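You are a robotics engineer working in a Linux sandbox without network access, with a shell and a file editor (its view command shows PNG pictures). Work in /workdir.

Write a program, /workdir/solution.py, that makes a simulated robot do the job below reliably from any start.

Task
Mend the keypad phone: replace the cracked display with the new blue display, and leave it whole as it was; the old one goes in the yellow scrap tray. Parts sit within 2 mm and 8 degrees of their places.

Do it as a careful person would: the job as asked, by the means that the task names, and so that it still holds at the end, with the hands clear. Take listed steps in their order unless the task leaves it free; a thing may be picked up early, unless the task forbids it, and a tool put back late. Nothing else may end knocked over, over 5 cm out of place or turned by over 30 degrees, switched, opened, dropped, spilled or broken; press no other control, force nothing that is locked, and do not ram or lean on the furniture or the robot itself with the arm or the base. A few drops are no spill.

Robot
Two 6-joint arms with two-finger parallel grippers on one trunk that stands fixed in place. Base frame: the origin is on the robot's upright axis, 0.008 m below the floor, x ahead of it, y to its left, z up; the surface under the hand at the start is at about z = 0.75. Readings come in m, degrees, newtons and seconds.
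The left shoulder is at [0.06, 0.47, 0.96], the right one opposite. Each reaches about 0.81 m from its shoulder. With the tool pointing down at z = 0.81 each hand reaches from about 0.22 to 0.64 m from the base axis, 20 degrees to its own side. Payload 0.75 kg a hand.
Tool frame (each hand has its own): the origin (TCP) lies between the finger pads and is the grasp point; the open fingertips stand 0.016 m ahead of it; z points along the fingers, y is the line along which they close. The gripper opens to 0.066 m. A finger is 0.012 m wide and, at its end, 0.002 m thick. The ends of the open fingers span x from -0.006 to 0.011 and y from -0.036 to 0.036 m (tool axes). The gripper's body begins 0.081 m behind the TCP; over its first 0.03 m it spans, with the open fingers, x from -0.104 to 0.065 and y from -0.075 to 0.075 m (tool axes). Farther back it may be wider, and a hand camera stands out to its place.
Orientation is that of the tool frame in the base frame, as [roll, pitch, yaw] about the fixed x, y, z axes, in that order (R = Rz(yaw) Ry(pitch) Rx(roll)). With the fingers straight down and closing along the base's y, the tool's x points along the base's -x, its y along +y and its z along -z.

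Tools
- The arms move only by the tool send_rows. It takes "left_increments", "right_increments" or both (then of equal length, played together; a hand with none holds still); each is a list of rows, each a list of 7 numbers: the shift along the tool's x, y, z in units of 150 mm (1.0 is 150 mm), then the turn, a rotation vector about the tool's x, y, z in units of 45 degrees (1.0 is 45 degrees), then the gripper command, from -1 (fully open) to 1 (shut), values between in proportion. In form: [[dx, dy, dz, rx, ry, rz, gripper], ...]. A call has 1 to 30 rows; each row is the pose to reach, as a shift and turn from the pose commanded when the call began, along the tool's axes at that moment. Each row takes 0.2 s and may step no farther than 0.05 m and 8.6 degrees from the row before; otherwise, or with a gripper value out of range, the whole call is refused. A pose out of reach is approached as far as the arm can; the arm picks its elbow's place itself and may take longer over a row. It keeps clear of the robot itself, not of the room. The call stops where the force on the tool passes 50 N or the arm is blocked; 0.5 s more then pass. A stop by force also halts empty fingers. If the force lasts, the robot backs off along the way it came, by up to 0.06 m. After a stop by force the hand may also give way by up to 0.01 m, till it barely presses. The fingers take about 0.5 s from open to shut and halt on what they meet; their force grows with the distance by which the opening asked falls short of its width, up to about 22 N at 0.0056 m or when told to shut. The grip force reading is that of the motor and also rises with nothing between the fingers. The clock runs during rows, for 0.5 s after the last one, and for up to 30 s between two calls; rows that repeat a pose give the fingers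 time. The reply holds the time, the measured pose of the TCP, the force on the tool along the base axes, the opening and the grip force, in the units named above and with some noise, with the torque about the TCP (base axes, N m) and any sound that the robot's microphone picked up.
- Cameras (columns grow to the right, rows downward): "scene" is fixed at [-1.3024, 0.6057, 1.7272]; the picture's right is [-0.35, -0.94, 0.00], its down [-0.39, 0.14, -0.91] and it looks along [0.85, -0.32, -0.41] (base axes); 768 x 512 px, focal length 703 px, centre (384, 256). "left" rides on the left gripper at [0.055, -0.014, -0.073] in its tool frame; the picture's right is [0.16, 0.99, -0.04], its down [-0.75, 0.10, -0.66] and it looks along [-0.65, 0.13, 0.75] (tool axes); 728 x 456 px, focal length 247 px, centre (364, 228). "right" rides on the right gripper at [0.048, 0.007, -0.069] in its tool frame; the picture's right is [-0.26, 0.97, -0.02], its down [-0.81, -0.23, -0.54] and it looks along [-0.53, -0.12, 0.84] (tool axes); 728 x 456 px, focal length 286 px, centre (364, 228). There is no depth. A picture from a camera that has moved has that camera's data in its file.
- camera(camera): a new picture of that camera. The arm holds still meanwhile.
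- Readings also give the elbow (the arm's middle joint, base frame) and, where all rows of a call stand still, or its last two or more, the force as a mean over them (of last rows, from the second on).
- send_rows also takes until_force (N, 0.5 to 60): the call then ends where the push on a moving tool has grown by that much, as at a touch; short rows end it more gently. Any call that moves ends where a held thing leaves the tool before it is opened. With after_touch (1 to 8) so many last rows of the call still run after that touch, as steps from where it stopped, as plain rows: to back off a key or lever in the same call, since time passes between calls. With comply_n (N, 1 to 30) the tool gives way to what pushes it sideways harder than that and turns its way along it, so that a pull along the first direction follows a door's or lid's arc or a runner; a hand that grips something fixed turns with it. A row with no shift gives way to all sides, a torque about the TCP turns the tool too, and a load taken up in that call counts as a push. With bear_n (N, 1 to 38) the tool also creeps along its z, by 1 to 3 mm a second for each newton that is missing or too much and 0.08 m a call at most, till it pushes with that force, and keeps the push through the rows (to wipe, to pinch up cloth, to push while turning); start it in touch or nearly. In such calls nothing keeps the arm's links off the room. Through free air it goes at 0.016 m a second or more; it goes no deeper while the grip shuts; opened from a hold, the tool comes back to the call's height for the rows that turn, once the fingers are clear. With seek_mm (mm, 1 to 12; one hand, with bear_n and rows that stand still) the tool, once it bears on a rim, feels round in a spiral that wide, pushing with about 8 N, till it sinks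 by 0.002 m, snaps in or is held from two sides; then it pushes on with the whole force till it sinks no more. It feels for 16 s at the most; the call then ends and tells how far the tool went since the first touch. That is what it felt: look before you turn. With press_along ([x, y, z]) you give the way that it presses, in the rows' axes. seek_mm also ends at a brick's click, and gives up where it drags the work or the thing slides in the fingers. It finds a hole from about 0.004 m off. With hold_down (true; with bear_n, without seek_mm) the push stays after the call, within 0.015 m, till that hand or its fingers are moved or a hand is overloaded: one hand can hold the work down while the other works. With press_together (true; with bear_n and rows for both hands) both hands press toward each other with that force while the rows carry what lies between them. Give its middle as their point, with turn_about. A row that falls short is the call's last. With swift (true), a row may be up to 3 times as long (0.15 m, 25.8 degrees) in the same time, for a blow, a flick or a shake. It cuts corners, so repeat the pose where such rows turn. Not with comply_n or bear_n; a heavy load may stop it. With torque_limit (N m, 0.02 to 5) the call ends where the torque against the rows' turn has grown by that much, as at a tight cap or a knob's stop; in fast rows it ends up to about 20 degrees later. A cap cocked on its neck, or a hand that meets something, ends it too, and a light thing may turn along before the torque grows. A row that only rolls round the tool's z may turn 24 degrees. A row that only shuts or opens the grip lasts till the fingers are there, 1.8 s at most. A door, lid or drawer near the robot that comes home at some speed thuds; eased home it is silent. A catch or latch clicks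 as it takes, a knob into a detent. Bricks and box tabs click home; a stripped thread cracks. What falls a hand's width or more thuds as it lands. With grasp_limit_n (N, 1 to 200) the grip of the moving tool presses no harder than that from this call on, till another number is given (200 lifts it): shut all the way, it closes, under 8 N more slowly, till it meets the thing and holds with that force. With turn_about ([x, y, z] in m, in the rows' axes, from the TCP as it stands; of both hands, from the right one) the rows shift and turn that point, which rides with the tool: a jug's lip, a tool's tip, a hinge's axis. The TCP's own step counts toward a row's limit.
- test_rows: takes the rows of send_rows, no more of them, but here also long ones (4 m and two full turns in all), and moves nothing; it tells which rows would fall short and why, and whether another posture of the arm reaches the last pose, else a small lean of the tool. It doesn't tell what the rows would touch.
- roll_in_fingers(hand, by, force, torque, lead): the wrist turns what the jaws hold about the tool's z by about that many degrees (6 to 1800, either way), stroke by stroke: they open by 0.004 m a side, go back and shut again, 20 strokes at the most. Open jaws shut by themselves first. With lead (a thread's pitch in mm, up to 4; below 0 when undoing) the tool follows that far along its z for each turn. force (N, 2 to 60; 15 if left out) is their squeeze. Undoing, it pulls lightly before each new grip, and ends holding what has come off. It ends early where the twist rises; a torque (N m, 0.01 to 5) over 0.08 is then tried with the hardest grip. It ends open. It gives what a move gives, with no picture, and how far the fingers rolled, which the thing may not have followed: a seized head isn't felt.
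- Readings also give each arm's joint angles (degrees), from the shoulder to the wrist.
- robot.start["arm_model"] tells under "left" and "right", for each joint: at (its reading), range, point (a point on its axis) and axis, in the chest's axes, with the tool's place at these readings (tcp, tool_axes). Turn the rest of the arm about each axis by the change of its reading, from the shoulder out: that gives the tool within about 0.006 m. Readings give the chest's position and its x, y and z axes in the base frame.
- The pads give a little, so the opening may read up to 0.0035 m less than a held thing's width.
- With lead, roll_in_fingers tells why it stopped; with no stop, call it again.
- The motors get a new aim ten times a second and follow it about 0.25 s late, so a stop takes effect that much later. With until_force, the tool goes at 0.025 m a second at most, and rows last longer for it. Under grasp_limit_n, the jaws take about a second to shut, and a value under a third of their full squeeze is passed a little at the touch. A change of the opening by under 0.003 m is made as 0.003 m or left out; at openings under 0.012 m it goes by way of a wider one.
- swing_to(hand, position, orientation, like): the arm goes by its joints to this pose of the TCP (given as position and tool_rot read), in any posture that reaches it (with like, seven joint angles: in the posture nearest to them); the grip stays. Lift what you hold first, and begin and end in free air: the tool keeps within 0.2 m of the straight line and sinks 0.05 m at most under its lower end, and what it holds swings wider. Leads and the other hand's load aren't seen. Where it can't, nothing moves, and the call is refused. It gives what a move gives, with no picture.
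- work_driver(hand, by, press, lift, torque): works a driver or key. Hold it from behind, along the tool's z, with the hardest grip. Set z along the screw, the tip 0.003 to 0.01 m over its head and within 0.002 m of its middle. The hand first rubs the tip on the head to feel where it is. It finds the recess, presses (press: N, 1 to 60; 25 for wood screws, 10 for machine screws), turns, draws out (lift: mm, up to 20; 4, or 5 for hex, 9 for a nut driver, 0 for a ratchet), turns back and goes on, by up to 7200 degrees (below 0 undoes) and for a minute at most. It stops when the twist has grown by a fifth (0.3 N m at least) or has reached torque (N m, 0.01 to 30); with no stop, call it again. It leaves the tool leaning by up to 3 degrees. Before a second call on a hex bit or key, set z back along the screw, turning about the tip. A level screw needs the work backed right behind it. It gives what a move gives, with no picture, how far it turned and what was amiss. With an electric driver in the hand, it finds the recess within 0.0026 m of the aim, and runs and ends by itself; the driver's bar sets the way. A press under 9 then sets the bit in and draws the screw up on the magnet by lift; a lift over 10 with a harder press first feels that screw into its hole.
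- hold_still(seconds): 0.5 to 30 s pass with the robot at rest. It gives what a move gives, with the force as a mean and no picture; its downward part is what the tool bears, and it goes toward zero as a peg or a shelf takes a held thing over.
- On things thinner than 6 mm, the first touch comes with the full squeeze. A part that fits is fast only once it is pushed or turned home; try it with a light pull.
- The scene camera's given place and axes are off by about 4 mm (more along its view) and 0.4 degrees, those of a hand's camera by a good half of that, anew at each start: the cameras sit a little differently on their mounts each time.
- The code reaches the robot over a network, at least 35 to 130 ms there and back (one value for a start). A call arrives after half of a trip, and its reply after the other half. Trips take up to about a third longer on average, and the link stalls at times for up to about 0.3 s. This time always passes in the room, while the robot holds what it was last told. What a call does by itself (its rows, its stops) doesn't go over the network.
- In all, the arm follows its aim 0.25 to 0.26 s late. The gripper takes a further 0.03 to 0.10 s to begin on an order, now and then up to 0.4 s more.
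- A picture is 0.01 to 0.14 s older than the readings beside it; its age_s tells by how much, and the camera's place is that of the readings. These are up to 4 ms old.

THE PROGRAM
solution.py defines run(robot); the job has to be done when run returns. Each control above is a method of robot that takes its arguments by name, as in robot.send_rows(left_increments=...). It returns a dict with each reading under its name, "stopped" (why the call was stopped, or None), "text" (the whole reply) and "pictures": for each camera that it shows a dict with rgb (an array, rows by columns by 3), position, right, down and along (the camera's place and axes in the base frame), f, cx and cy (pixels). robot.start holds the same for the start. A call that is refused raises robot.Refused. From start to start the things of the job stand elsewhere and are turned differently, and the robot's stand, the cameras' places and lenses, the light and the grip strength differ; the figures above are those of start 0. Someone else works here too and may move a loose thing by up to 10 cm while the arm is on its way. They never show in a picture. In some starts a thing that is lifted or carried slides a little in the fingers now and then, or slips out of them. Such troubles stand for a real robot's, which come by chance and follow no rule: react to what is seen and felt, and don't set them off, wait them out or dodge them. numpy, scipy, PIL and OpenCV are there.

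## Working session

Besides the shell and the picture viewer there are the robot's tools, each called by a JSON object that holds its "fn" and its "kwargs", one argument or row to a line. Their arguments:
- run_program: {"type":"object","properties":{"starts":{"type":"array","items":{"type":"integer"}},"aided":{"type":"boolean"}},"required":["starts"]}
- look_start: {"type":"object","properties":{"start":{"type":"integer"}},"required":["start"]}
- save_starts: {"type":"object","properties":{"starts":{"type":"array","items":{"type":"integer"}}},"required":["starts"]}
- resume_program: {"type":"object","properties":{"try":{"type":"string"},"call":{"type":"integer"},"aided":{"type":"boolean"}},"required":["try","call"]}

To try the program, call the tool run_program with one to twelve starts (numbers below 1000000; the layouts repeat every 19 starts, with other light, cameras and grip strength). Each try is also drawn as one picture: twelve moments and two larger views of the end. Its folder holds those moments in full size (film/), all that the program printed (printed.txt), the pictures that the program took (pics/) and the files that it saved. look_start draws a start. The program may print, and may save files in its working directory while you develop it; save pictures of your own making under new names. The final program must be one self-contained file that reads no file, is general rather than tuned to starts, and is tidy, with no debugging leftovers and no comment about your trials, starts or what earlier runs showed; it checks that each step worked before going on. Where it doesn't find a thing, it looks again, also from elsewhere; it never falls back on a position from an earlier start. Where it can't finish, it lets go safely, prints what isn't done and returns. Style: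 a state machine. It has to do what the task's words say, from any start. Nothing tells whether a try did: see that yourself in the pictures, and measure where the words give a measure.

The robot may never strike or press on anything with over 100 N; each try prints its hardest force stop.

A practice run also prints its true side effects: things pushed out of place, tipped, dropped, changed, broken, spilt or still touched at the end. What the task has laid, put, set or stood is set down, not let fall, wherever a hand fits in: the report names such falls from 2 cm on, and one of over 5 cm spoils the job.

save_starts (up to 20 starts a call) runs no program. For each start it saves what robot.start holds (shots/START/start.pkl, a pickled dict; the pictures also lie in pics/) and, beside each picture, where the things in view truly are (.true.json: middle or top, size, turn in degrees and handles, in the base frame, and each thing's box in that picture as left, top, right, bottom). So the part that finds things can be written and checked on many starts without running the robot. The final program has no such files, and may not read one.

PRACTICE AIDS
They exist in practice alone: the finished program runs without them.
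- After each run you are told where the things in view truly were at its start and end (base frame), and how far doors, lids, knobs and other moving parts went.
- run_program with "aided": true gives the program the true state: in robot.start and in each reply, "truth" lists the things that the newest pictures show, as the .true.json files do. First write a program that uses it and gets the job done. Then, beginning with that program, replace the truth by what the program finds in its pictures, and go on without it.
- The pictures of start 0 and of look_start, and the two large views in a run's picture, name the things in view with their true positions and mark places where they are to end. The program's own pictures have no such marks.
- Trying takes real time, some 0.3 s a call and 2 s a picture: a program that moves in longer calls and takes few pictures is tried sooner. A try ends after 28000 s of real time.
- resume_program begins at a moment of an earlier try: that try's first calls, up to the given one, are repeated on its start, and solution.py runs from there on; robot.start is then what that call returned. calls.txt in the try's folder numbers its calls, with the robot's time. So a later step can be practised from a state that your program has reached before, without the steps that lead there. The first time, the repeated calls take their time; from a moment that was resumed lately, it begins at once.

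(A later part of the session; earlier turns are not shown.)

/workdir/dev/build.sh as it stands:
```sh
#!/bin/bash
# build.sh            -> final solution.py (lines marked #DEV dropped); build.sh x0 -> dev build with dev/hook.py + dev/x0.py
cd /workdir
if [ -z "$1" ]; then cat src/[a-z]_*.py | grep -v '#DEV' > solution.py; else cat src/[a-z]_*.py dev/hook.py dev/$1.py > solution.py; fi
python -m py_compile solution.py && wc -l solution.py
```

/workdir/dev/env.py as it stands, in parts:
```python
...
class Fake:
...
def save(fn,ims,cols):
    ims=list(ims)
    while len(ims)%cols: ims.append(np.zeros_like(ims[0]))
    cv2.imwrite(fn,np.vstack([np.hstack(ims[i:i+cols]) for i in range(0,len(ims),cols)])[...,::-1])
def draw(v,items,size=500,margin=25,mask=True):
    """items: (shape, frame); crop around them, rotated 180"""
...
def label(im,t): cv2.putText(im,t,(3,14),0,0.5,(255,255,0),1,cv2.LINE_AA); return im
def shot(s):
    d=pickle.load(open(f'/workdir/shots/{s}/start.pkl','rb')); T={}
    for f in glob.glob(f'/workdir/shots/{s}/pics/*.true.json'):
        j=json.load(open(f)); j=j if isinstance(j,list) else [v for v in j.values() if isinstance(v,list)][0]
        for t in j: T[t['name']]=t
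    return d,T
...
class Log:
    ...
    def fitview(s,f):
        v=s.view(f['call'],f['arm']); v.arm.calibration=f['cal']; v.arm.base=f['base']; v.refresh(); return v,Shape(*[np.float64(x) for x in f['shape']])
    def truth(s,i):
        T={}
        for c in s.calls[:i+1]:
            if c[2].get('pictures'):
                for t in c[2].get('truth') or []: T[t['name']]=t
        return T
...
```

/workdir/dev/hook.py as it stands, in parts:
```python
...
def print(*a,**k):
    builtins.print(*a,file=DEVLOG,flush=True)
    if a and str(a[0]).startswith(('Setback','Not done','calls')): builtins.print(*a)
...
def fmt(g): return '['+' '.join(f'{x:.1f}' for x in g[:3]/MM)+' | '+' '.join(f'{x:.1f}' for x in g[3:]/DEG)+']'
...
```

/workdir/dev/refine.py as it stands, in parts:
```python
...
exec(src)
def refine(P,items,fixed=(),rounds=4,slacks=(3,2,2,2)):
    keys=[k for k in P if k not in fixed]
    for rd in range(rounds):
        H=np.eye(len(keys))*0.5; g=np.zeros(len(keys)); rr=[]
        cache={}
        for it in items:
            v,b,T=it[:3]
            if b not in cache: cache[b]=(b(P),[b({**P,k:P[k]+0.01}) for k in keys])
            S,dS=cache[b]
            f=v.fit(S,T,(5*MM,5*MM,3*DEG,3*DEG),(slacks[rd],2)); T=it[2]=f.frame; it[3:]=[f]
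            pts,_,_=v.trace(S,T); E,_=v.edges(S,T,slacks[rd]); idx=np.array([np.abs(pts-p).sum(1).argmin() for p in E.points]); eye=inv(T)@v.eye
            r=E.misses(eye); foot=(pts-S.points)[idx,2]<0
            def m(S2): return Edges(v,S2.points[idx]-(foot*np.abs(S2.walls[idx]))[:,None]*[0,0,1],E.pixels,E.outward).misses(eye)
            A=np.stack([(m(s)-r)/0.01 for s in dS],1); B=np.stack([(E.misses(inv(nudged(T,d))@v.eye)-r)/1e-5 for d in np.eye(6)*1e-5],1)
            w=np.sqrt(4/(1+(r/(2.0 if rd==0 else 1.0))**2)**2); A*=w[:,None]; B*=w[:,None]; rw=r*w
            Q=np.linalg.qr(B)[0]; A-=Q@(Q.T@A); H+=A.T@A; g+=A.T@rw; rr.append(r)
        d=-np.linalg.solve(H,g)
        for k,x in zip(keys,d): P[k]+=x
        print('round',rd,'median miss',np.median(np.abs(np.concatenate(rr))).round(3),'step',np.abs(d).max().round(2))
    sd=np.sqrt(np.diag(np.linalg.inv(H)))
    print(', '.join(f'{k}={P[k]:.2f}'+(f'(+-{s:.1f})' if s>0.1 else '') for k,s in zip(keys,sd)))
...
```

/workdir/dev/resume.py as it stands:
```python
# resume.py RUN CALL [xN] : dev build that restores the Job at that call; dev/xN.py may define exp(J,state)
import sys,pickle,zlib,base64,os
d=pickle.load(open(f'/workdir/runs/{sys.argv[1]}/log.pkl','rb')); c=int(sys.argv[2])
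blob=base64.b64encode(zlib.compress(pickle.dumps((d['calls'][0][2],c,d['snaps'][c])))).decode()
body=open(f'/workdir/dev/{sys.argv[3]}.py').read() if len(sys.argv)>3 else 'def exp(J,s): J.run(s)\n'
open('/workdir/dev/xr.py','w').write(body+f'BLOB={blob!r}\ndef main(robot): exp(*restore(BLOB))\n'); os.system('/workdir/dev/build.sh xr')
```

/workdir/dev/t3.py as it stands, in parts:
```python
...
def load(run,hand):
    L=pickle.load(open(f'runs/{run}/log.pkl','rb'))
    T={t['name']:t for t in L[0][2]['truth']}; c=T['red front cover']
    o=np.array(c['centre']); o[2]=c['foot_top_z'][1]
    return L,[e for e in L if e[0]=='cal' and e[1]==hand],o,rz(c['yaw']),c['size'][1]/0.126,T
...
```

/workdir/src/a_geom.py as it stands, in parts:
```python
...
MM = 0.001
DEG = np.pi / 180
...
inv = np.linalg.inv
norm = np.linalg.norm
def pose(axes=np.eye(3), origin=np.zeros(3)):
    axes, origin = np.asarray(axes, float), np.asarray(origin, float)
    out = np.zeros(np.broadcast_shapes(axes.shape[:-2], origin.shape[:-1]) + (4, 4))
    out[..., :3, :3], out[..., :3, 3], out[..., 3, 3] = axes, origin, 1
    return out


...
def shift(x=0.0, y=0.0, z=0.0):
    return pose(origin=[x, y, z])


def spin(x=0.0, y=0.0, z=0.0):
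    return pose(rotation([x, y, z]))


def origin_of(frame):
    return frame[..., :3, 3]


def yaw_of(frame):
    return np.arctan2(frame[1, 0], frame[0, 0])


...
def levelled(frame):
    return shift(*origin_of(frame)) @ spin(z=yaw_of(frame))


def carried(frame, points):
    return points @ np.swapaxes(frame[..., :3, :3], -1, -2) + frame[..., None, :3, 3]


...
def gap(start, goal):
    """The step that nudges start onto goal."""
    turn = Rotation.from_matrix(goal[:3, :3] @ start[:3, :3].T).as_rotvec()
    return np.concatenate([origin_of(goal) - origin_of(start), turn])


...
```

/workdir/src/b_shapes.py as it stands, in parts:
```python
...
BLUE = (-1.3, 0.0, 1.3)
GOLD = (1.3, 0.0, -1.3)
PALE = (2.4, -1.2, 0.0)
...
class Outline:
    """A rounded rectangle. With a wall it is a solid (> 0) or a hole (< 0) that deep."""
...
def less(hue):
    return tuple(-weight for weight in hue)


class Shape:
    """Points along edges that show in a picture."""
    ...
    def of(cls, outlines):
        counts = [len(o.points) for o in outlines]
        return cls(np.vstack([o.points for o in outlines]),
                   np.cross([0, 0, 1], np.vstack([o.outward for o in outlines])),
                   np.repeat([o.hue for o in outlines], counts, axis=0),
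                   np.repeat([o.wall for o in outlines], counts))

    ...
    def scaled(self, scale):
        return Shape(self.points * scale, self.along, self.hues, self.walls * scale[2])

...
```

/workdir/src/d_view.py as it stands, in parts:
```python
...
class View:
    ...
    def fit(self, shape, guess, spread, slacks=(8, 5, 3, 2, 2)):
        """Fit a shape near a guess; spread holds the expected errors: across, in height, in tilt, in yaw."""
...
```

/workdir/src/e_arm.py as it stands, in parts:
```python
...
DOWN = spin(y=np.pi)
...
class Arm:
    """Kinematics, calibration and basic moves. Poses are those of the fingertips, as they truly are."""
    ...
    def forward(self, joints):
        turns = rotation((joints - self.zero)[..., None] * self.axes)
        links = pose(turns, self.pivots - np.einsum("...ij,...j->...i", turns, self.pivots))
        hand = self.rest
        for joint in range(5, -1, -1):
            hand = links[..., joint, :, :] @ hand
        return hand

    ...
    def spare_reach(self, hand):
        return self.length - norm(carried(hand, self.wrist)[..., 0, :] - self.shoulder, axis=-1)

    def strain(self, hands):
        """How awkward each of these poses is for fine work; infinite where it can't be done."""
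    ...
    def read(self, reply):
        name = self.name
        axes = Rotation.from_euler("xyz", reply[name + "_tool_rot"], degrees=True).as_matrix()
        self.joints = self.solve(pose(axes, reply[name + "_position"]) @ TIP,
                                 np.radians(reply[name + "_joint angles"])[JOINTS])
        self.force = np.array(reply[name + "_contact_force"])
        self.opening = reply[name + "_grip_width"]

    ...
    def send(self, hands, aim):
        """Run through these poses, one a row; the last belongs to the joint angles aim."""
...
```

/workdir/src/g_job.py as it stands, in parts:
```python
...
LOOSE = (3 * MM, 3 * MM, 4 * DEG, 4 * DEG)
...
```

{"fn": "resume_program", "kwargs": {
  "try": "018_start3",
  "call": 53,
  "aided": true
}}

```text
start 3: the program ran to its end; ended at 105 s after 26 calls; force stops 0; side effects: kp cover is still touched; picture: runs/024_start3/film.png
truly, at the start (base frame, m): new blue display middle [0.397, -0.268, 0.699], turned -62.0 degrees; white keypad middle [0.409, -0.084, 0.705], turned -96.0 degrees; keypad phone body middle [0.437, -0.087, 0.698], turned -96.0 degrees; red front cover middle [0.437, -0.087, 0.705], turned -96.0 degrees; cracked display middle [0.457, -0.09, 0.703], turned -96.0 degrees; scrap top [0.494, 0.075, 0.689], turned -98.0 degrees; spare part board middle [0.397, -0.265, 0.691], turned -85.0 degrees; yellow scrap tray middle [0.494, 0.075, 0.695], turned -98.0 degrees; brass thumb nut middle [0.379, 0.289, 0.698], turned -103.0 degrees; yellow screen adapter middle [0.446, 0.274, 0.7], turned -103.0 degrees; leaflet middle [0.687, -0.082, 0.802], turned -99.0 degrees; blue processor board middle [0.518, 0.258, 0.698], turned -103.0 degrees; fixture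 parts board middle [0.454, 0.308, 0.691], turned -103.0 degrees; brass thumb nut middle [0.393, 0.355, 0.698], turned -103.0 degrees; red power adapter middle [0.461, 0.34, 0.7], turned -103.0 degrees; green radio board middle [0.532, 0.324, 0.698], turned -103.0 degrees
truly, at the end (base frame, m): new blue display middle [0.397, -0.268, 0.699], turned -62.0 degrees; gold mesh receiver middle [0.484, -0.092, 0.705], turned -96.0 degrees; white keypad middle [0.409, -0.084, 0.705], turned -96.0 degrees; keypad phone body middle [0.437, -0.087, 0.698], turned -96.0 degrees; steel display clamp middle [0.46, -0.09, 0.704], turned -96.0 degrees; red front cover middle [0.437, -0.087, 0.705], turned -96.0 degrees; cracked display middle [0.457, -0.09, 0.703], turned -96.0 degrees; scrap top [0.494, 0.075, 0.689], turned -98.0 degrees; yellow scrap tray middle [0.494, 0.075, 0.695], turned -98.0 degrees; leaflet middle [0.687, -0.082, 0.802], turned -99.0 degrees; spare part board middle [0.397, -0.265, 0.691], turned -85.0 degrees; brass thumb nut middle [0.393, 0.355, 0.698], turned -103.0 degrees; brass thumb nut middle [0.379, 0.289, 0.698], turned -103.0 degrees; red power adapter middle [0.461, 0.34, 0.7], turned -103.0 degrees; yellow screen adapter middle [0.446, 0.274, 0.7], turned -103.0 degrees; fixture parts board middle [0.454, 0.308, 0.691], turned -103.0 degrees
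Traceback (most recent call last):
  File "solution.py", line 1180, in run
    try: main(REC)
         ~~~~^^^^^
  File "solution.py", line 1226, in main
    def main(robot): exp(*restore(BLOB))
                     ~~~^^^^^^^^^^^^^^^^
  File "solution.py", line 1198, in exp
    a.creep(-0.005,down); print(mode,amount,a.sounds,a.force,fmt(gap(a.goal,a.hand))); popped=list(a.sounds); a.creep(0.008,5); a.go(shift(z=0.012)@a.hand)
                                                                                                              ~~~~~~~^^^^^^^^^
  File "solution.py", line 584, in creep
    self.steer(self.on_line(start + way * step, way) + way * effort * self.give)
    ~~~~~~~~~~^^^^^^^^^^^^^^^^^^^^^^^^^^^^^^^^^^^^^^^^^^^^^^^^^^^^^^^^^^^^^^^^^^
  File "solution.py", line 521, in steer
    self.send(self.forward(np.array(aims)), aims[-1])
    ~~~~~~~~~^^^^^^^^^^^^^^^^^^^^^^^^^^^^^^^^^^^^^^^^
  File "solution.py", line 509, in send
    reply = self.robot.send_rows(**{self.name + "_increments": rows.tolist()})
  File "solution.py", line 1130, in f
    rep=getattr(s.r,n)(**kw); s.calls.append((n,kw,s.slim(rep))); s.note(rep)
Refused: row 1 steps farther than a row can; nothing moved
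calls 79 pictures 1 real s 21
```

```bash
cd /workdir && tail -22 runs/024_start3/dev.txt | cut -c1-120; python - <<'EOF'
import re
p='/workdir/src/e_arm.py'; s=open(p).read()
s=s.replace('''        self.send(self.forward(np.array(aims)), aims[-1])
''','''        """Run through these joint aims, one a row; a long way to the first is cut into several."""
        way = gap(self.forward(self.aim), self.forward(aims[0]))
        lead_in = np.linspace(self.aim, aims[0], int(max(norm(way[:3]) / 0.04, norm(way[3:]) / (7 * DEG))) + 2)
        self.send(self.forward(np.vstack([lead_in[1:-1], aims])), aims[-1])
''')
open(p,'w').write(s)
EOF
python dev/resume.py 018_start3 53 x5
```

```text
        . 60 settle 6.0 [2.5 -1.4 7.2 | -0.5 -0.1 0.1] [-1.3 -0.5  0.5]
        . 61 settle 6.0 [0.1 0.4 5.3 | -0.4 -0.4 0.2] [1.8 1.  1.4]
        . 62 creep 0.0 3.3 [0.1 -0.1 3.6 | -0.4 -0.3 0.2] [-1.2 -1.7  1.1]
        . 63 creep 0.0 1.6 [0.7 -0.1 1.9 | -0.1 -0.1 0.2] [-0.9 -1.1  1.6]
        . 64 creep 0.0 -0.1 [0.9 -0.0 1.1 | -0.1 -0.3 0.2] [-0.1 -0.5  1.1]
        . 65 creep 0.0 -0.9 [1.0 -0.1 0.3 | -0.1 -0.2 0.2] [-1.9 -1.2  3.3]
        . 66 creep 0.0 -1.7 [1.0 -0.1 0.3 | -0.1 -0.2 0.2] [-1.  -0.9  2.9]
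        . 67 creep 0.6 -1.7 [1.0 -0.1 0.3 | -0.1 -0.2 0.2] [-2.3 -2.6  4.9]
        . 68 creep 1.5 -1.7 [1.0 -0.1 0.2 | 0.0 -0.3 0.1] [-4.6 -3.4  7.2]
        . 69 creep 2.9 -1.8 [1.1 -0.1 0.2 | 0.0 -0.3 0.1] [-1.2  0.   7.4]
        . 70 creep 4.9 -1.8 [1.2 -0.1 0.1 | 0.0 -0.3 0.1] [ 0.5  0.3 10.9]
        . 71 creep 7.9 -1.9 [1.2 -0.0 0.1 | 0.2 -0.2 0.1] [-1.  -2.2 12.8]
        . 72 creep 11.0 -1.9 [1.2 -0.0 -0.0 | 0.2 -0.2 0.1] [ 1.7  1.1 16.4]
        . 73 creep 14.1 -2.0 [1.2 -0.1 -0.1 | 0.3 0.0 0.1] [-3.8 -3.6 19.1]
        . 74 creep 17.2 -2.1 [1.2 -0.1 -0.2 | 0.4 0.0 0.1] [-1.6 -1.5 22.4]
        . 75 creep 20.3 -2.2 [1.2 -0.1 -0.2 | 0.4 0.0 0.1] [-1.1 -0.6 23.7]
        . 76 creep 23.4 -2.2 [1.2 -0.3 -0.0 | 0.3 -0.2 0.1] [ 3.9  3.5 29.8]
        . 77 creep 26.5 -2.0 [1.1 -0.3 -0.0 | 0.3 -0.2 0.0] [-0.5 -1.3 29.8]
        . 78 creep 29.6 -2.0 [1.2 -0.3 -0.1 | 0.5 -0.1 0.0] [ 0.   0.2 38. ]
poke (57, 0) [] [ 0.   0.2 38. ] [1.2 -0.3 -0.1 | 0.5 -0.1 0.0]
calls 79 pictures 1 real s 21
1229 solution.py
```

{"fn": "resume_program", "kwargs": {
  "try": "018_start3",
  "call": 53,
  "aided": true
}}

```text
start 3: the program ran to its end; ended at 411 s after 318 calls; force stops 0; side effects: kp cover is still touched; picture: runs/025_start3/film.png
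truly, at the start (base frame, m): new blue display middle [0.397, -0.268, 0.699], turned -62.0 degrees; white keypad middle [0.409, -0.084, 0.705], turned -96.0 degrees; keypad phone body middle [0.437, -0.087, 0.698], turned -96.0 degrees; red front cover middle [0.437, -0.087, 0.705], turned -96.0 degrees; cracked display middle [0.457, -0.09, 0.703], turned -96.0 degrees; scrap top [0.494, 0.075, 0.689], turned -98.0 degrees; spare part board middle [0.397, -0.265, 0.691], turned -85.0 degrees; yellow scrap tray middle [0.494, 0.075, 0.695], turned -98.0 degrees; brass thumb nut middle [0.379, 0.289, 0.698], turned -103.0 degrees; yellow screen adapter middle [0.446, 0.274, 0.7], turned -103.0 degrees; leaflet middle [0.687, -0.082, 0.802], turned -99.0 degrees; blue processor board middle [0.518, 0.258, 0.698], turned -103.0 degrees; fixture parts board middle [0.454, 0.308, 0.691], turned -103.0 degrees; brass thumb nut middle [0.393, 0.355, 0.698], turned -103.0 degrees; red power adapter middle [0.461, 0.34, 0.7], turned -103.0 degrees; green radio board middle [0.532, 0.324, 0.698], turned -103.0 degrees
truly, at the end (base frame, m): new blue display middle [0.397, -0.268, 0.699], turned -62.0 degrees; white keypad middle [0.409, -0.084, 0.705], turned -96.0 degrees; keypad phone body middle [0.437, -0.087, 0.698], turned -96.0 degrees; steel display clamp middle [0.46, -0.09, 0.704], turned -96.0 degrees; red front cover middle [0.437, -0.087, 0.705], turned -96.0 degrees; cracked display middle [0.458, -0.089, 0.703], turned -96.0 degrees; scrap top [0.494, 0.075, 0.689], turned -98.0 degrees; yellow scrap tray middle [0.494, 0.075, 0.695], turned -98.0 degrees; spare part board middle [0.397, -0.265, 0.691], turned -85.0 degrees; leaflet middle [0.687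, -0.082, 0.802], turned -99.0 degrees; brass thumb nut middle [0.393, 0.355, 0.698], turned -103.0 degrees; brass thumb nut middle [0.379, 0.289, 0.698], turned -103.0 degrees; red power adapter middle [0.461, 0.34, 0.7], turned -103.0 degrees; yellow screen adapter middle [0.446, 0.274, 0.7], turned -103.0 degrees; fixture parts board middle [0.454, 0.308, 0.691], turned -103.0 degrees; green radio board middle [0.532, 0.324, 0.698], turned -103.0 degrees
calls 372 pictures 5 real s 251
```

```bash
cd /workdir && grep -v '^        \.\|heard' runs/025_start3/dev.txt | cut -c1-160
```

```text
poke (57, 0) [] [-1.  -0.9 33.3] [-0.4 -0.6 -0.3 | 0.2 0.2 0.2]
poke (0, 22) [] [-0.4 -1.5 30.6] [1.4 -0.2 -0.2 | 0.4 -0.0 0.0]
1 20 10 k 1.0 [] (array([ -6.4, -16. ,   8.9]), [-0.37, -0.03, 0.14]) [0.2 0.4 -0.3 | -0.1 0.2 -0.1]
0 20 10 k 1.0 [] (array([-18.1,  -5.7,  18.6]), [0.02, 0.2, -0.01]) [0.2 -0.2 -0.3 | -0.3 0.0 0.1]
   at shutting ['pop']
3 1.0 10 k 0.0 ['pop', 'snap'] None [-0.0 -1.1 -0.3 | -0.1 0.1 -0.0]
    lifted ['pop'] [3. 4.]
    pressed ['snap'] [-0.1 -1.0 -0.2 | -0.0 -0.1 -0.0] [-2.2 -1.4 13.7]
1 -20 10 k 1.0 [] (array([ 7. , 16.6, 11.7]), [0.19, 0.23, -0.18]) [-0.1 -0.4 -0.2 | -0.1 -0.4 -0.0]
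3 -1.0 10 k 1.0 [] (array([ 3. ,  4.8, 13. ]), [0.15, 0.02, -0.14]) [-0.2 0.3 -0.0 | -0.1 -0.2 -0.0]
end 45 ['pop'] 0.0 []
    lifted [] [2. 3.]
    pressed ['snap'] [0.2 0.3 -0.6 | 0.0 0.1 0.1] [-3.4 -2.9 12.9]
end -45 ['pop'] 4.8999999999999995 [-0.8 -0.6 -3. ]
    lifted [] [3. 4.]
    pressed ['snap'] [-0.1 0.1 -0.3 | 0.1 -0.2 -0.1] [-1.   0.4 13.5]
end 0 ['pop'] 2.0999999999999996 [ 0.  -0.9 -2.5]
    lifted [] [3. 4.]
    pressed ['snap'] [0.4 -0.1 0.1 | 0.2 0.2 -0.1] [-2.5 -2.1 13.3]
3 1.0 2 k 1.0 [] (array([-3. , -4.3,  7.5]), [-0.19, 0.01, 0.11]) [0.0 0.0 -0.0 | 0.1 -0.0 -0.1]
1 20 2 k 1.0 [] (array([ -2.7, -13.7,  -3.8]), [-0.68, 0.23, 0.09]) [-0.0 0.4 0.0 | -0.0 0.0 -0.1]
calls 372 pictures 5 real s 251
```

```bash
cd /workdir
ls runs/025_start3/film runs/017_start0/film; python -c "
from PIL import Image; import glob
for f in sorted(glob.glob('/workdir/runs/025_start3/film/*'))[-4:]: print(f, Image.open(f).size)"
```

```text
runs/017_start0/film:
00_0s.png
01_35s.png
02_62s.png
03_100s.png
04_128s.png
05_181s.png
06_224s.png
07_311s.png
08_385s.png
09_530s.png
10_626s.png
11_710s.png

runs/025_start3/film:
00_75s.png
01_92s.png
02_108s.png
03_122s.png
04_145s.png
05_173s.png
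06_203s.png
07_239s.png
08_279s.png
09_311s.png
10_366s.png
11_411s.png
/workdir/runs/025_start3/film/08_279s.png (640, 400)
/workdir/runs/025_start3/film/09_311s.png (640, 400)
/workdir/runs/025_start3/film/10_366s.png (640, 400)
/workdir/runs/025_start3/film/11_411s.png (640, 400)
```

View /workdir/runs/025_start3/film.png

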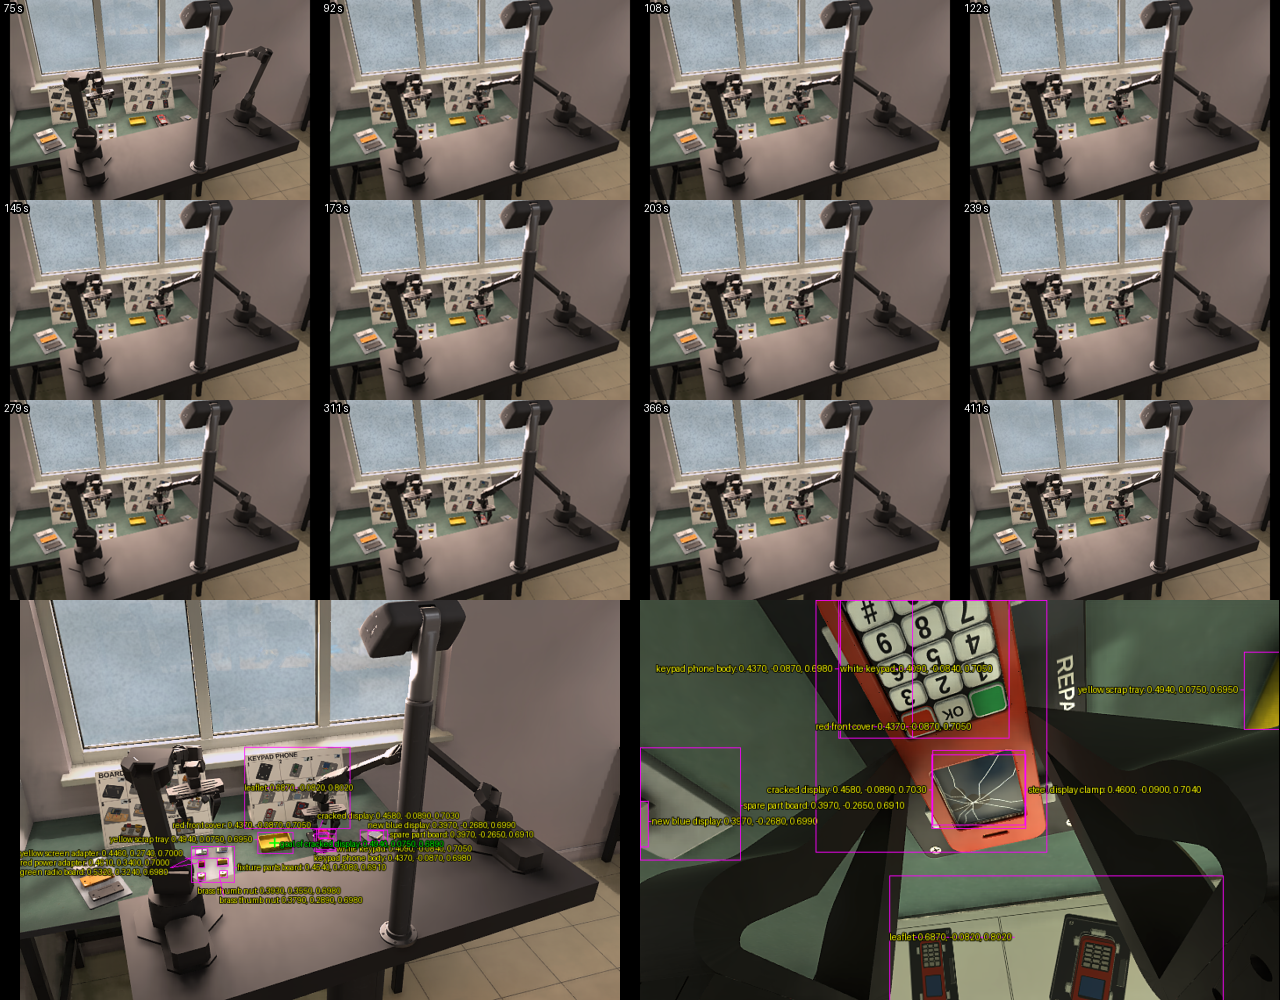

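```bash
cd /workdir/dev && cat > t25.py <<'EOF'
from env import *
def balls(w):
    return np.array([(-3,w/2+10,-45,15),(-3,-w/2-10,-45,15),(-6,w/2+20,-88,26),(-6,-w/2-20,-88,26),(50,0,-92,24),(-80,0,-115,32),(0,25,-125,42),(0,-25,-125,42),(0,0,-190,40)])*MM
for s in range(19):
    d,T=shot(s); t=T['red front cover']; arms=[Arm(Fake(d),h) for h in('left','right')]
    top=shift(*t['centre'][:2],t['foot_top_z'][1])@spin(z=(t['yaw']+90)*DEG); arms.sort(key=lambda a:norm(a.shoulder-origin_of(top))); m,h=arms
    k=max(t['size'])/0.126 if 'size' in t else 1
    lean=min(range(-24,25,4),key=lambda l:m.strain(top@shift(0.012,0,-0.005)@spin(y=-l*DEG)@DOWN)+(l/10)**2)
    M=top@shift(0.012,0,-0.005)@spin(y=-lean*DEG)@DOWN
    A=np.array(list(itertools.product(range(90,271,10),range(25,70,5),range(-90,91,10))))
    H=top@shift(-0.045*k)@pose(Rotation.from_euler('ZYZ',A+[180,0,0]*np.ones(3)-2*A*[0,1,0],degrees=True).as_matrix())@DOWN
    bm,bh=balls(52),balls(0); pm=carried(M,bm[:,:3]); ph=carried(H,bh[:,:3])
    c1=(norm(ph[:,:,None]-pm,axis=-1)-bh[:,3,None]-bm[:,3]).min((1,2)); c2=(ph[:,2:,2]-bh[2:,3]).min(1)-(top[2,3]-0.0); c3=(np.maximum(ph[...,0]-0.175,ph[...,2]-0.84)-bh[:,3]).min(1); c4=h.spare_reach(H)-0.015
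    c=np.min([c1,c2,c3,c4],0); i=c.argmax()
    print(s,m.name,np.round(origin_of(top)/MM),round(yaw_of(top)/DEG),'k %.2f'%k,'lean',lean,A[i],np.round(np.array([c1[i],c2[i],c3[i],c4[i]])/MM))
EOF
python t25.py
```

```text
0 right [381. -60. 781.] 2 k 1.00 lean 0 [150  50 -90] [ 13.  15.  14. 114.]
1 left [475.  73. 771.] 1 k 1.00 lean 8 [240  55 -80] [  9.   9. 140. 104.]
2 right [385. -28. 702.] -7 k 0.91 lean 4 [110  55 -70] [ 11.  10.  46. 166.]
3 right [437. -87. 709.] -6 k 0.90 lean 0 [170  50  50] [10. 11. 42. 43.]
4 left [471.  94. 779.] 3 k 0.96 lean 4 [200  55 -70] [11. 10. 70. 55.]
5 right [ 419. -110.  785.] -2 k 1.00 lean 0 [170  50 -90] [14. 15. 27. 22.]
6 left [362.  94. 687.] 2 k 0.89 lean 0 [230  55 -70] [ 14.  10.  11. 116.]
7 right [472. -82. 724.] 1 k 0.89 lean 4 [110  55 -70] [ 10.  10. 127.  82.]
8 right [410. -70. 746.] -3 k 0.98 lean 0 [160  50 -90] [13. 15. 17. 85.]
9 left [427.  32. 730.] 4 k 0.91 lean 8 [240  55  60] [  9.   8.  86. 155.]
10 left [415.  55. 759.] -2 k 1.04 lean 4 [210  55 -70] [ 14.  10.  16. 116.]
11 right [ 506. -104.  705.] 1 k 0.94 lean 8 [120  55 -60] [  9.   8. 160.  48.]
12 left [379.  61. 693.] 3 k 0.93 lean 0 [230  55 -70] [ 16.  10.  29. 143.]
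13 right [ 496. -110.  764.] -5 k 0.97 lean 4 [110  55 -70] [ 12.  10. 153.  52.]
14 right [ 369. -120.  745.] -5 k 1.01 lean 0 [130  50  90] [ 11.  15.  25. 104.]
15 right [ 461. -130.  781.] -5 k 1.06 lean 0 [160  50  60] [16. 16. 66. 26.]
16 left [435.  79. 684.] 0 k 0.94 lean 4 [190  55  70] [10. 10. 24. 25.]
17 left [409.  82. 785.] 3 k 1.04 lean 0 [180  50 -90] [15. 15. 27. 35.]
18 right [391. -98. 769.] -6 k 1.00 lean 0 [150  50 -90] [13. 15. 13. 95.]
```

```bash
cd /workdir/dev && cat > t26.py <<'EOF'
from env import *
L=Log('017_start0'); ims=[]
for f in L.fits:
    if f.get('use') and f['call'] in (174,206,211,240,245,276):
        v,S=L.fitview(f); ims.append(label(draw(v,[(S[::3],f['frame'])],440,14,False),str(f['call'])))
save('../tmp/m0.png',ims,3)
import collections
c=collections.Counter()
for r in glob.glob('/workdir/runs/*/log.pkl'):
    d=pickle.load(open(r,'rb'))
    if isinstance(d,dict):
        for x in d.get('calls',[]): c[(x[0],str(x[2].get('heard')))]+=1
print(c)
EOF
python t26.py
```

```text
Counter({('send_rows', 'None'): 2266, ('camera', 'None'): 375, ('skipped', 'None'): 371, ('send_rows', 'pop'): 38, ('send_rows', 'snap'): 24, ('start', 'None'): 23, ('hold_still', 'None'): 12, ('send_rows', 'pop, snap'): 1})
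```

View /workdir/tmp/m0.png

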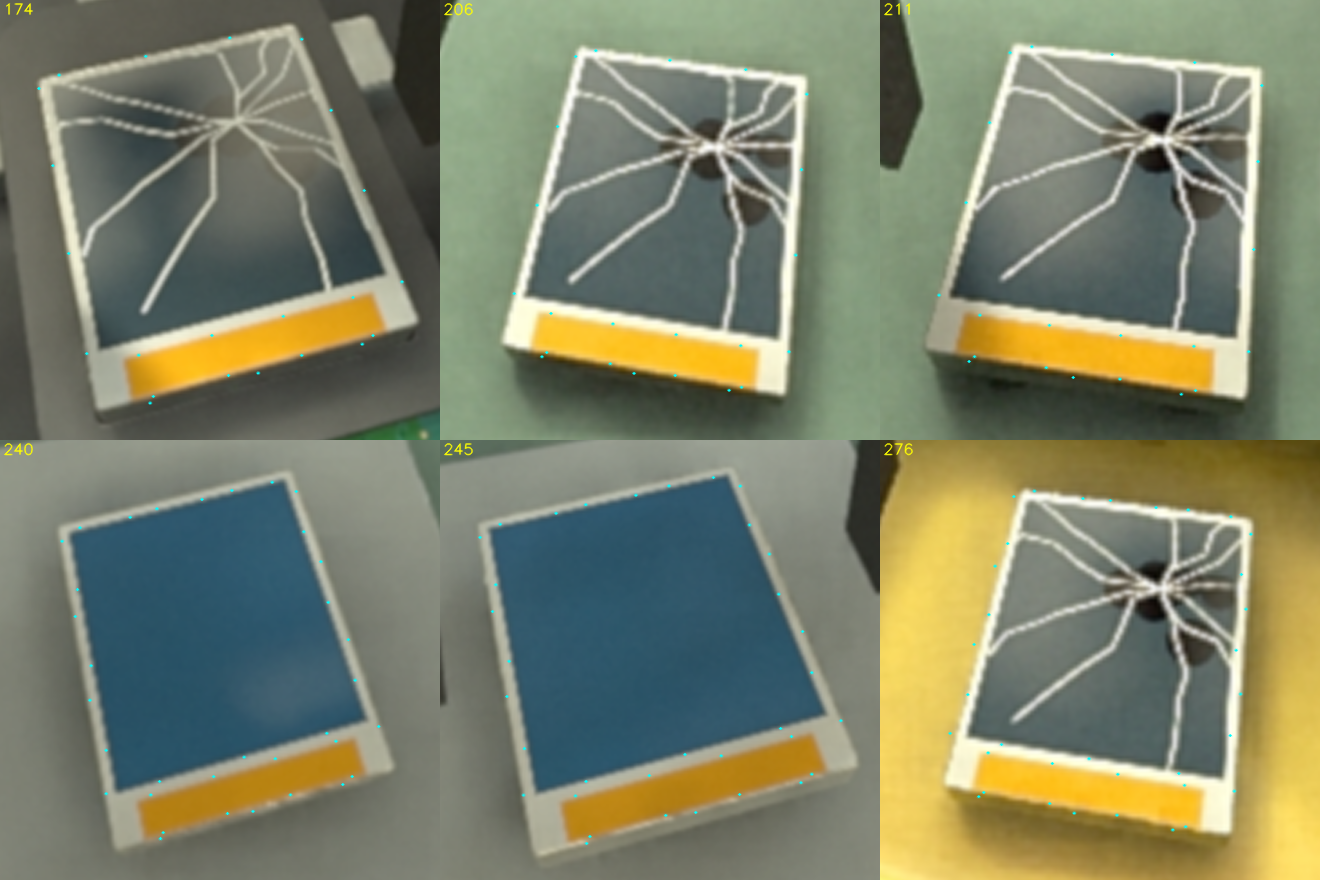

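```bash
cd /workdir/dev && python - <<'EOF'
s=open('refine.py').read()
s=s.replace("def refine(P,items,fixed=(),rounds=4,slacks=(3,2,2,2)):","def refine(P,items,fixed=(),rounds=4,slacks=(3,2,2,2),level=False):")
s=s.replace("f=v.fit(S,T,(5*MM,5*MM,3*DEG,3*DEG),(slacks[rd],2))","f=v.fit(S,levelled(T) if level else T,(5*MM,5*MM,(0.001 if level else 3)*DEG,3*DEG),(slacks[rd],2))")
s=s.replace("for d in np.eye(6)*1e-5],1)","for d in (np.eye(6)*1e-5)[[0,1,2,5] if level else slice(6)]],1)")
open('refine.py','w').write(s)
EOF
cat > t27.py <<'EOF'
from refine import *
L=Log('017_start0'); k=np.array([.9877,.9877,.9927])
P=dict(l=45,w=38,gx=-19.7,gl=4.8,gw=30.1,bx=2.8,bl=38,bw=36,gz=0.,bz=0.)
def old(p): return Shape.of([Outline(0,0,0,p['l'],p['w'],0.5,PALE),Outline(p['gx'],0,p['gz'],p['gl'],p['gw'],0.3,GOLD),Outline(p['bx'],0,p['bz'],p['bl'],p['bw'],0.3,less(PALE))]).scaled(k)
def new(p): return Shape.of([Outline(0,0,0,p['l'],p['w'],0.5,PALE),Outline(p['gx'],0,p['gz'],p['gl'],p['gw'],0.3,GOLD),Outline(p['bx'],0,p['bz'],p['bl'],p['bw'],0.3,BLUE)]).scaled(k)
fs=[f for f in L.fits if f.get('use') in('take','check') and f['call'] in (169,174,206,211,240,245,273,276,281,307,311,375)]
items=[[L.fitview(f)[0],new if f['call'] in(240,245) else old,f['frame']] for f in fs]
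refine(P,items,fixed=('w','gz','bz'),level=True)
for f,it in zip(fs,items):
    s=it[0].fit(it[1](P),it[2],LOOSE); T=L.truth(f['call'])['new blue display' if it[1] is new else 'cracked display']
    print(f['call'],fmt(gap(np.eye(4),inv(it[2])@s.frame)),origin_of(s.frame)/MM,'%.2f'%s.matched,T['centre'],T['foot_top_z'])
print({n:t['size'] for n,t in L.truth(500).items() if 'display' in n or 'keypad' in n or 'cover' in n or 'recei' in n})
for f in L.fits:
    if f.get('use') and f['call'] in (132,138,332,375,379,382,413): print(f['call'],f['use'],origin_of(f['frame'])/MM)
EOF
python t27.py
```

```text
round 0 median miss 0.485 step 1.19
round 1 median miss 0.123 step 0.08
round 2 median miss 0.109 step 0.05
round 3 median miss 0.102 step 0.01
l=46.23, gx=-20.65, gl=4.78, gw=30.09, bx=2.43, bl=38.12, bw=35.09
169   0.04  -0.02  -0.12   0.34  -0.34   0.06 [412.077 -59.452 775.428] 0.99 [0.404, -0.059, 0.772] [0.769, 0.775]
174   0.02  -0.02  -0.04   0.36  -0.18   0.07 [412.076 -59.608 775.879] 0.98 [0.404, -0.059, 0.772] [0.769, 0.775]
206   0.05   0.00  -0.11   0.20  -0.15   0.02 [256.855  60.595 754.431] 1.00 [0.248, 0.06, 0.753] [0.75, 0.756]
211   0.06  -0.00  -0.13   0.28  -0.19   0.04 [257.199  60.719 754.417] 1.00 [0.248, 0.06, 0.753] [0.75, 0.756]
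240  -0.03   0.01   0.15   0.05   0.46  -0.01 [ 407.064 -234.986  768.465] 0.95 [0.4, -0.235, 0.766] [0.763, 0.769]
245  -0.05   0.02   0.10  -0.21   0.46  -0.04 [ 407.224 -235.245  768.194] 0.96 [0.4, -0.235, 0.766] [0.763, 0.769]
273   0.02   0.01  -0.04  -0.12  -0.06  -0.02 [410.156 135.099 759.752] 0.88 [0.402, 0.135, 0.757] [0.754, 0.76]
276   0.04  -0.00  -0.08   0.17  -0.04  -0.01 [410.557 135.021 759.826] 0.87 [0.402, 0.135, 0.757] [0.754, 0.76]
281   0.01  -0.00  -0.01   0.08   0.03   0.02 [410.522 135.311 759.298] 0.88 [0.402, 0.135, 0.757] [0.754, 0.76]
307   0.01  -0.01  -0.03   0.28  -0.09   0.03 [254.415  60.351 755.092] 0.99 [0.246, 0.06, 0.753] [0.75, 0.756]
311  -0.00  -0.02   0.01   0.39  -0.03   0.06 [254.492  60.319 754.988] 0.99 [0.246, 0.06, 0.753] [0.75, 0.756]
375   0.01  -0.02  -0.02   0.29  -0.09   0.05 [411.996 -59.448 775.373] 0.99 [0.404, -0.059, 0.772] [0.769, 0.775]
{'new blue display': [0.038, 0.046, 0.006], 'white keypad': [0.042, 0.054, 0.011], 'keypad phone body': [0.052, 0.126, 0.01], 'steel display clamp': [0.044, 0.065, 0.006], 'red front cover': [0.052, 0.126, 0.01], 'cracked display': [0.038, 0.046, 0.006], 'gold mesh receiver': [0.016, 0.007, 0.006]}
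132 take [412.427 -59.498 776.82 ]
138 take [412.175 -59.75  777.034]
332 held [411.363 -60.485 786.311]
332 body [389.584 -60.333 771.253]
375 body [389.7   -60.288 771.123]
375 check [411.441 -59.464 775.636]
379 take [256.636  -7.999 754.48 ]
382 take [256.906  -8.284 754.435]
413 body [389.815 -60.438 771.175]
413 check [412.367 -59.737 776.736]
```

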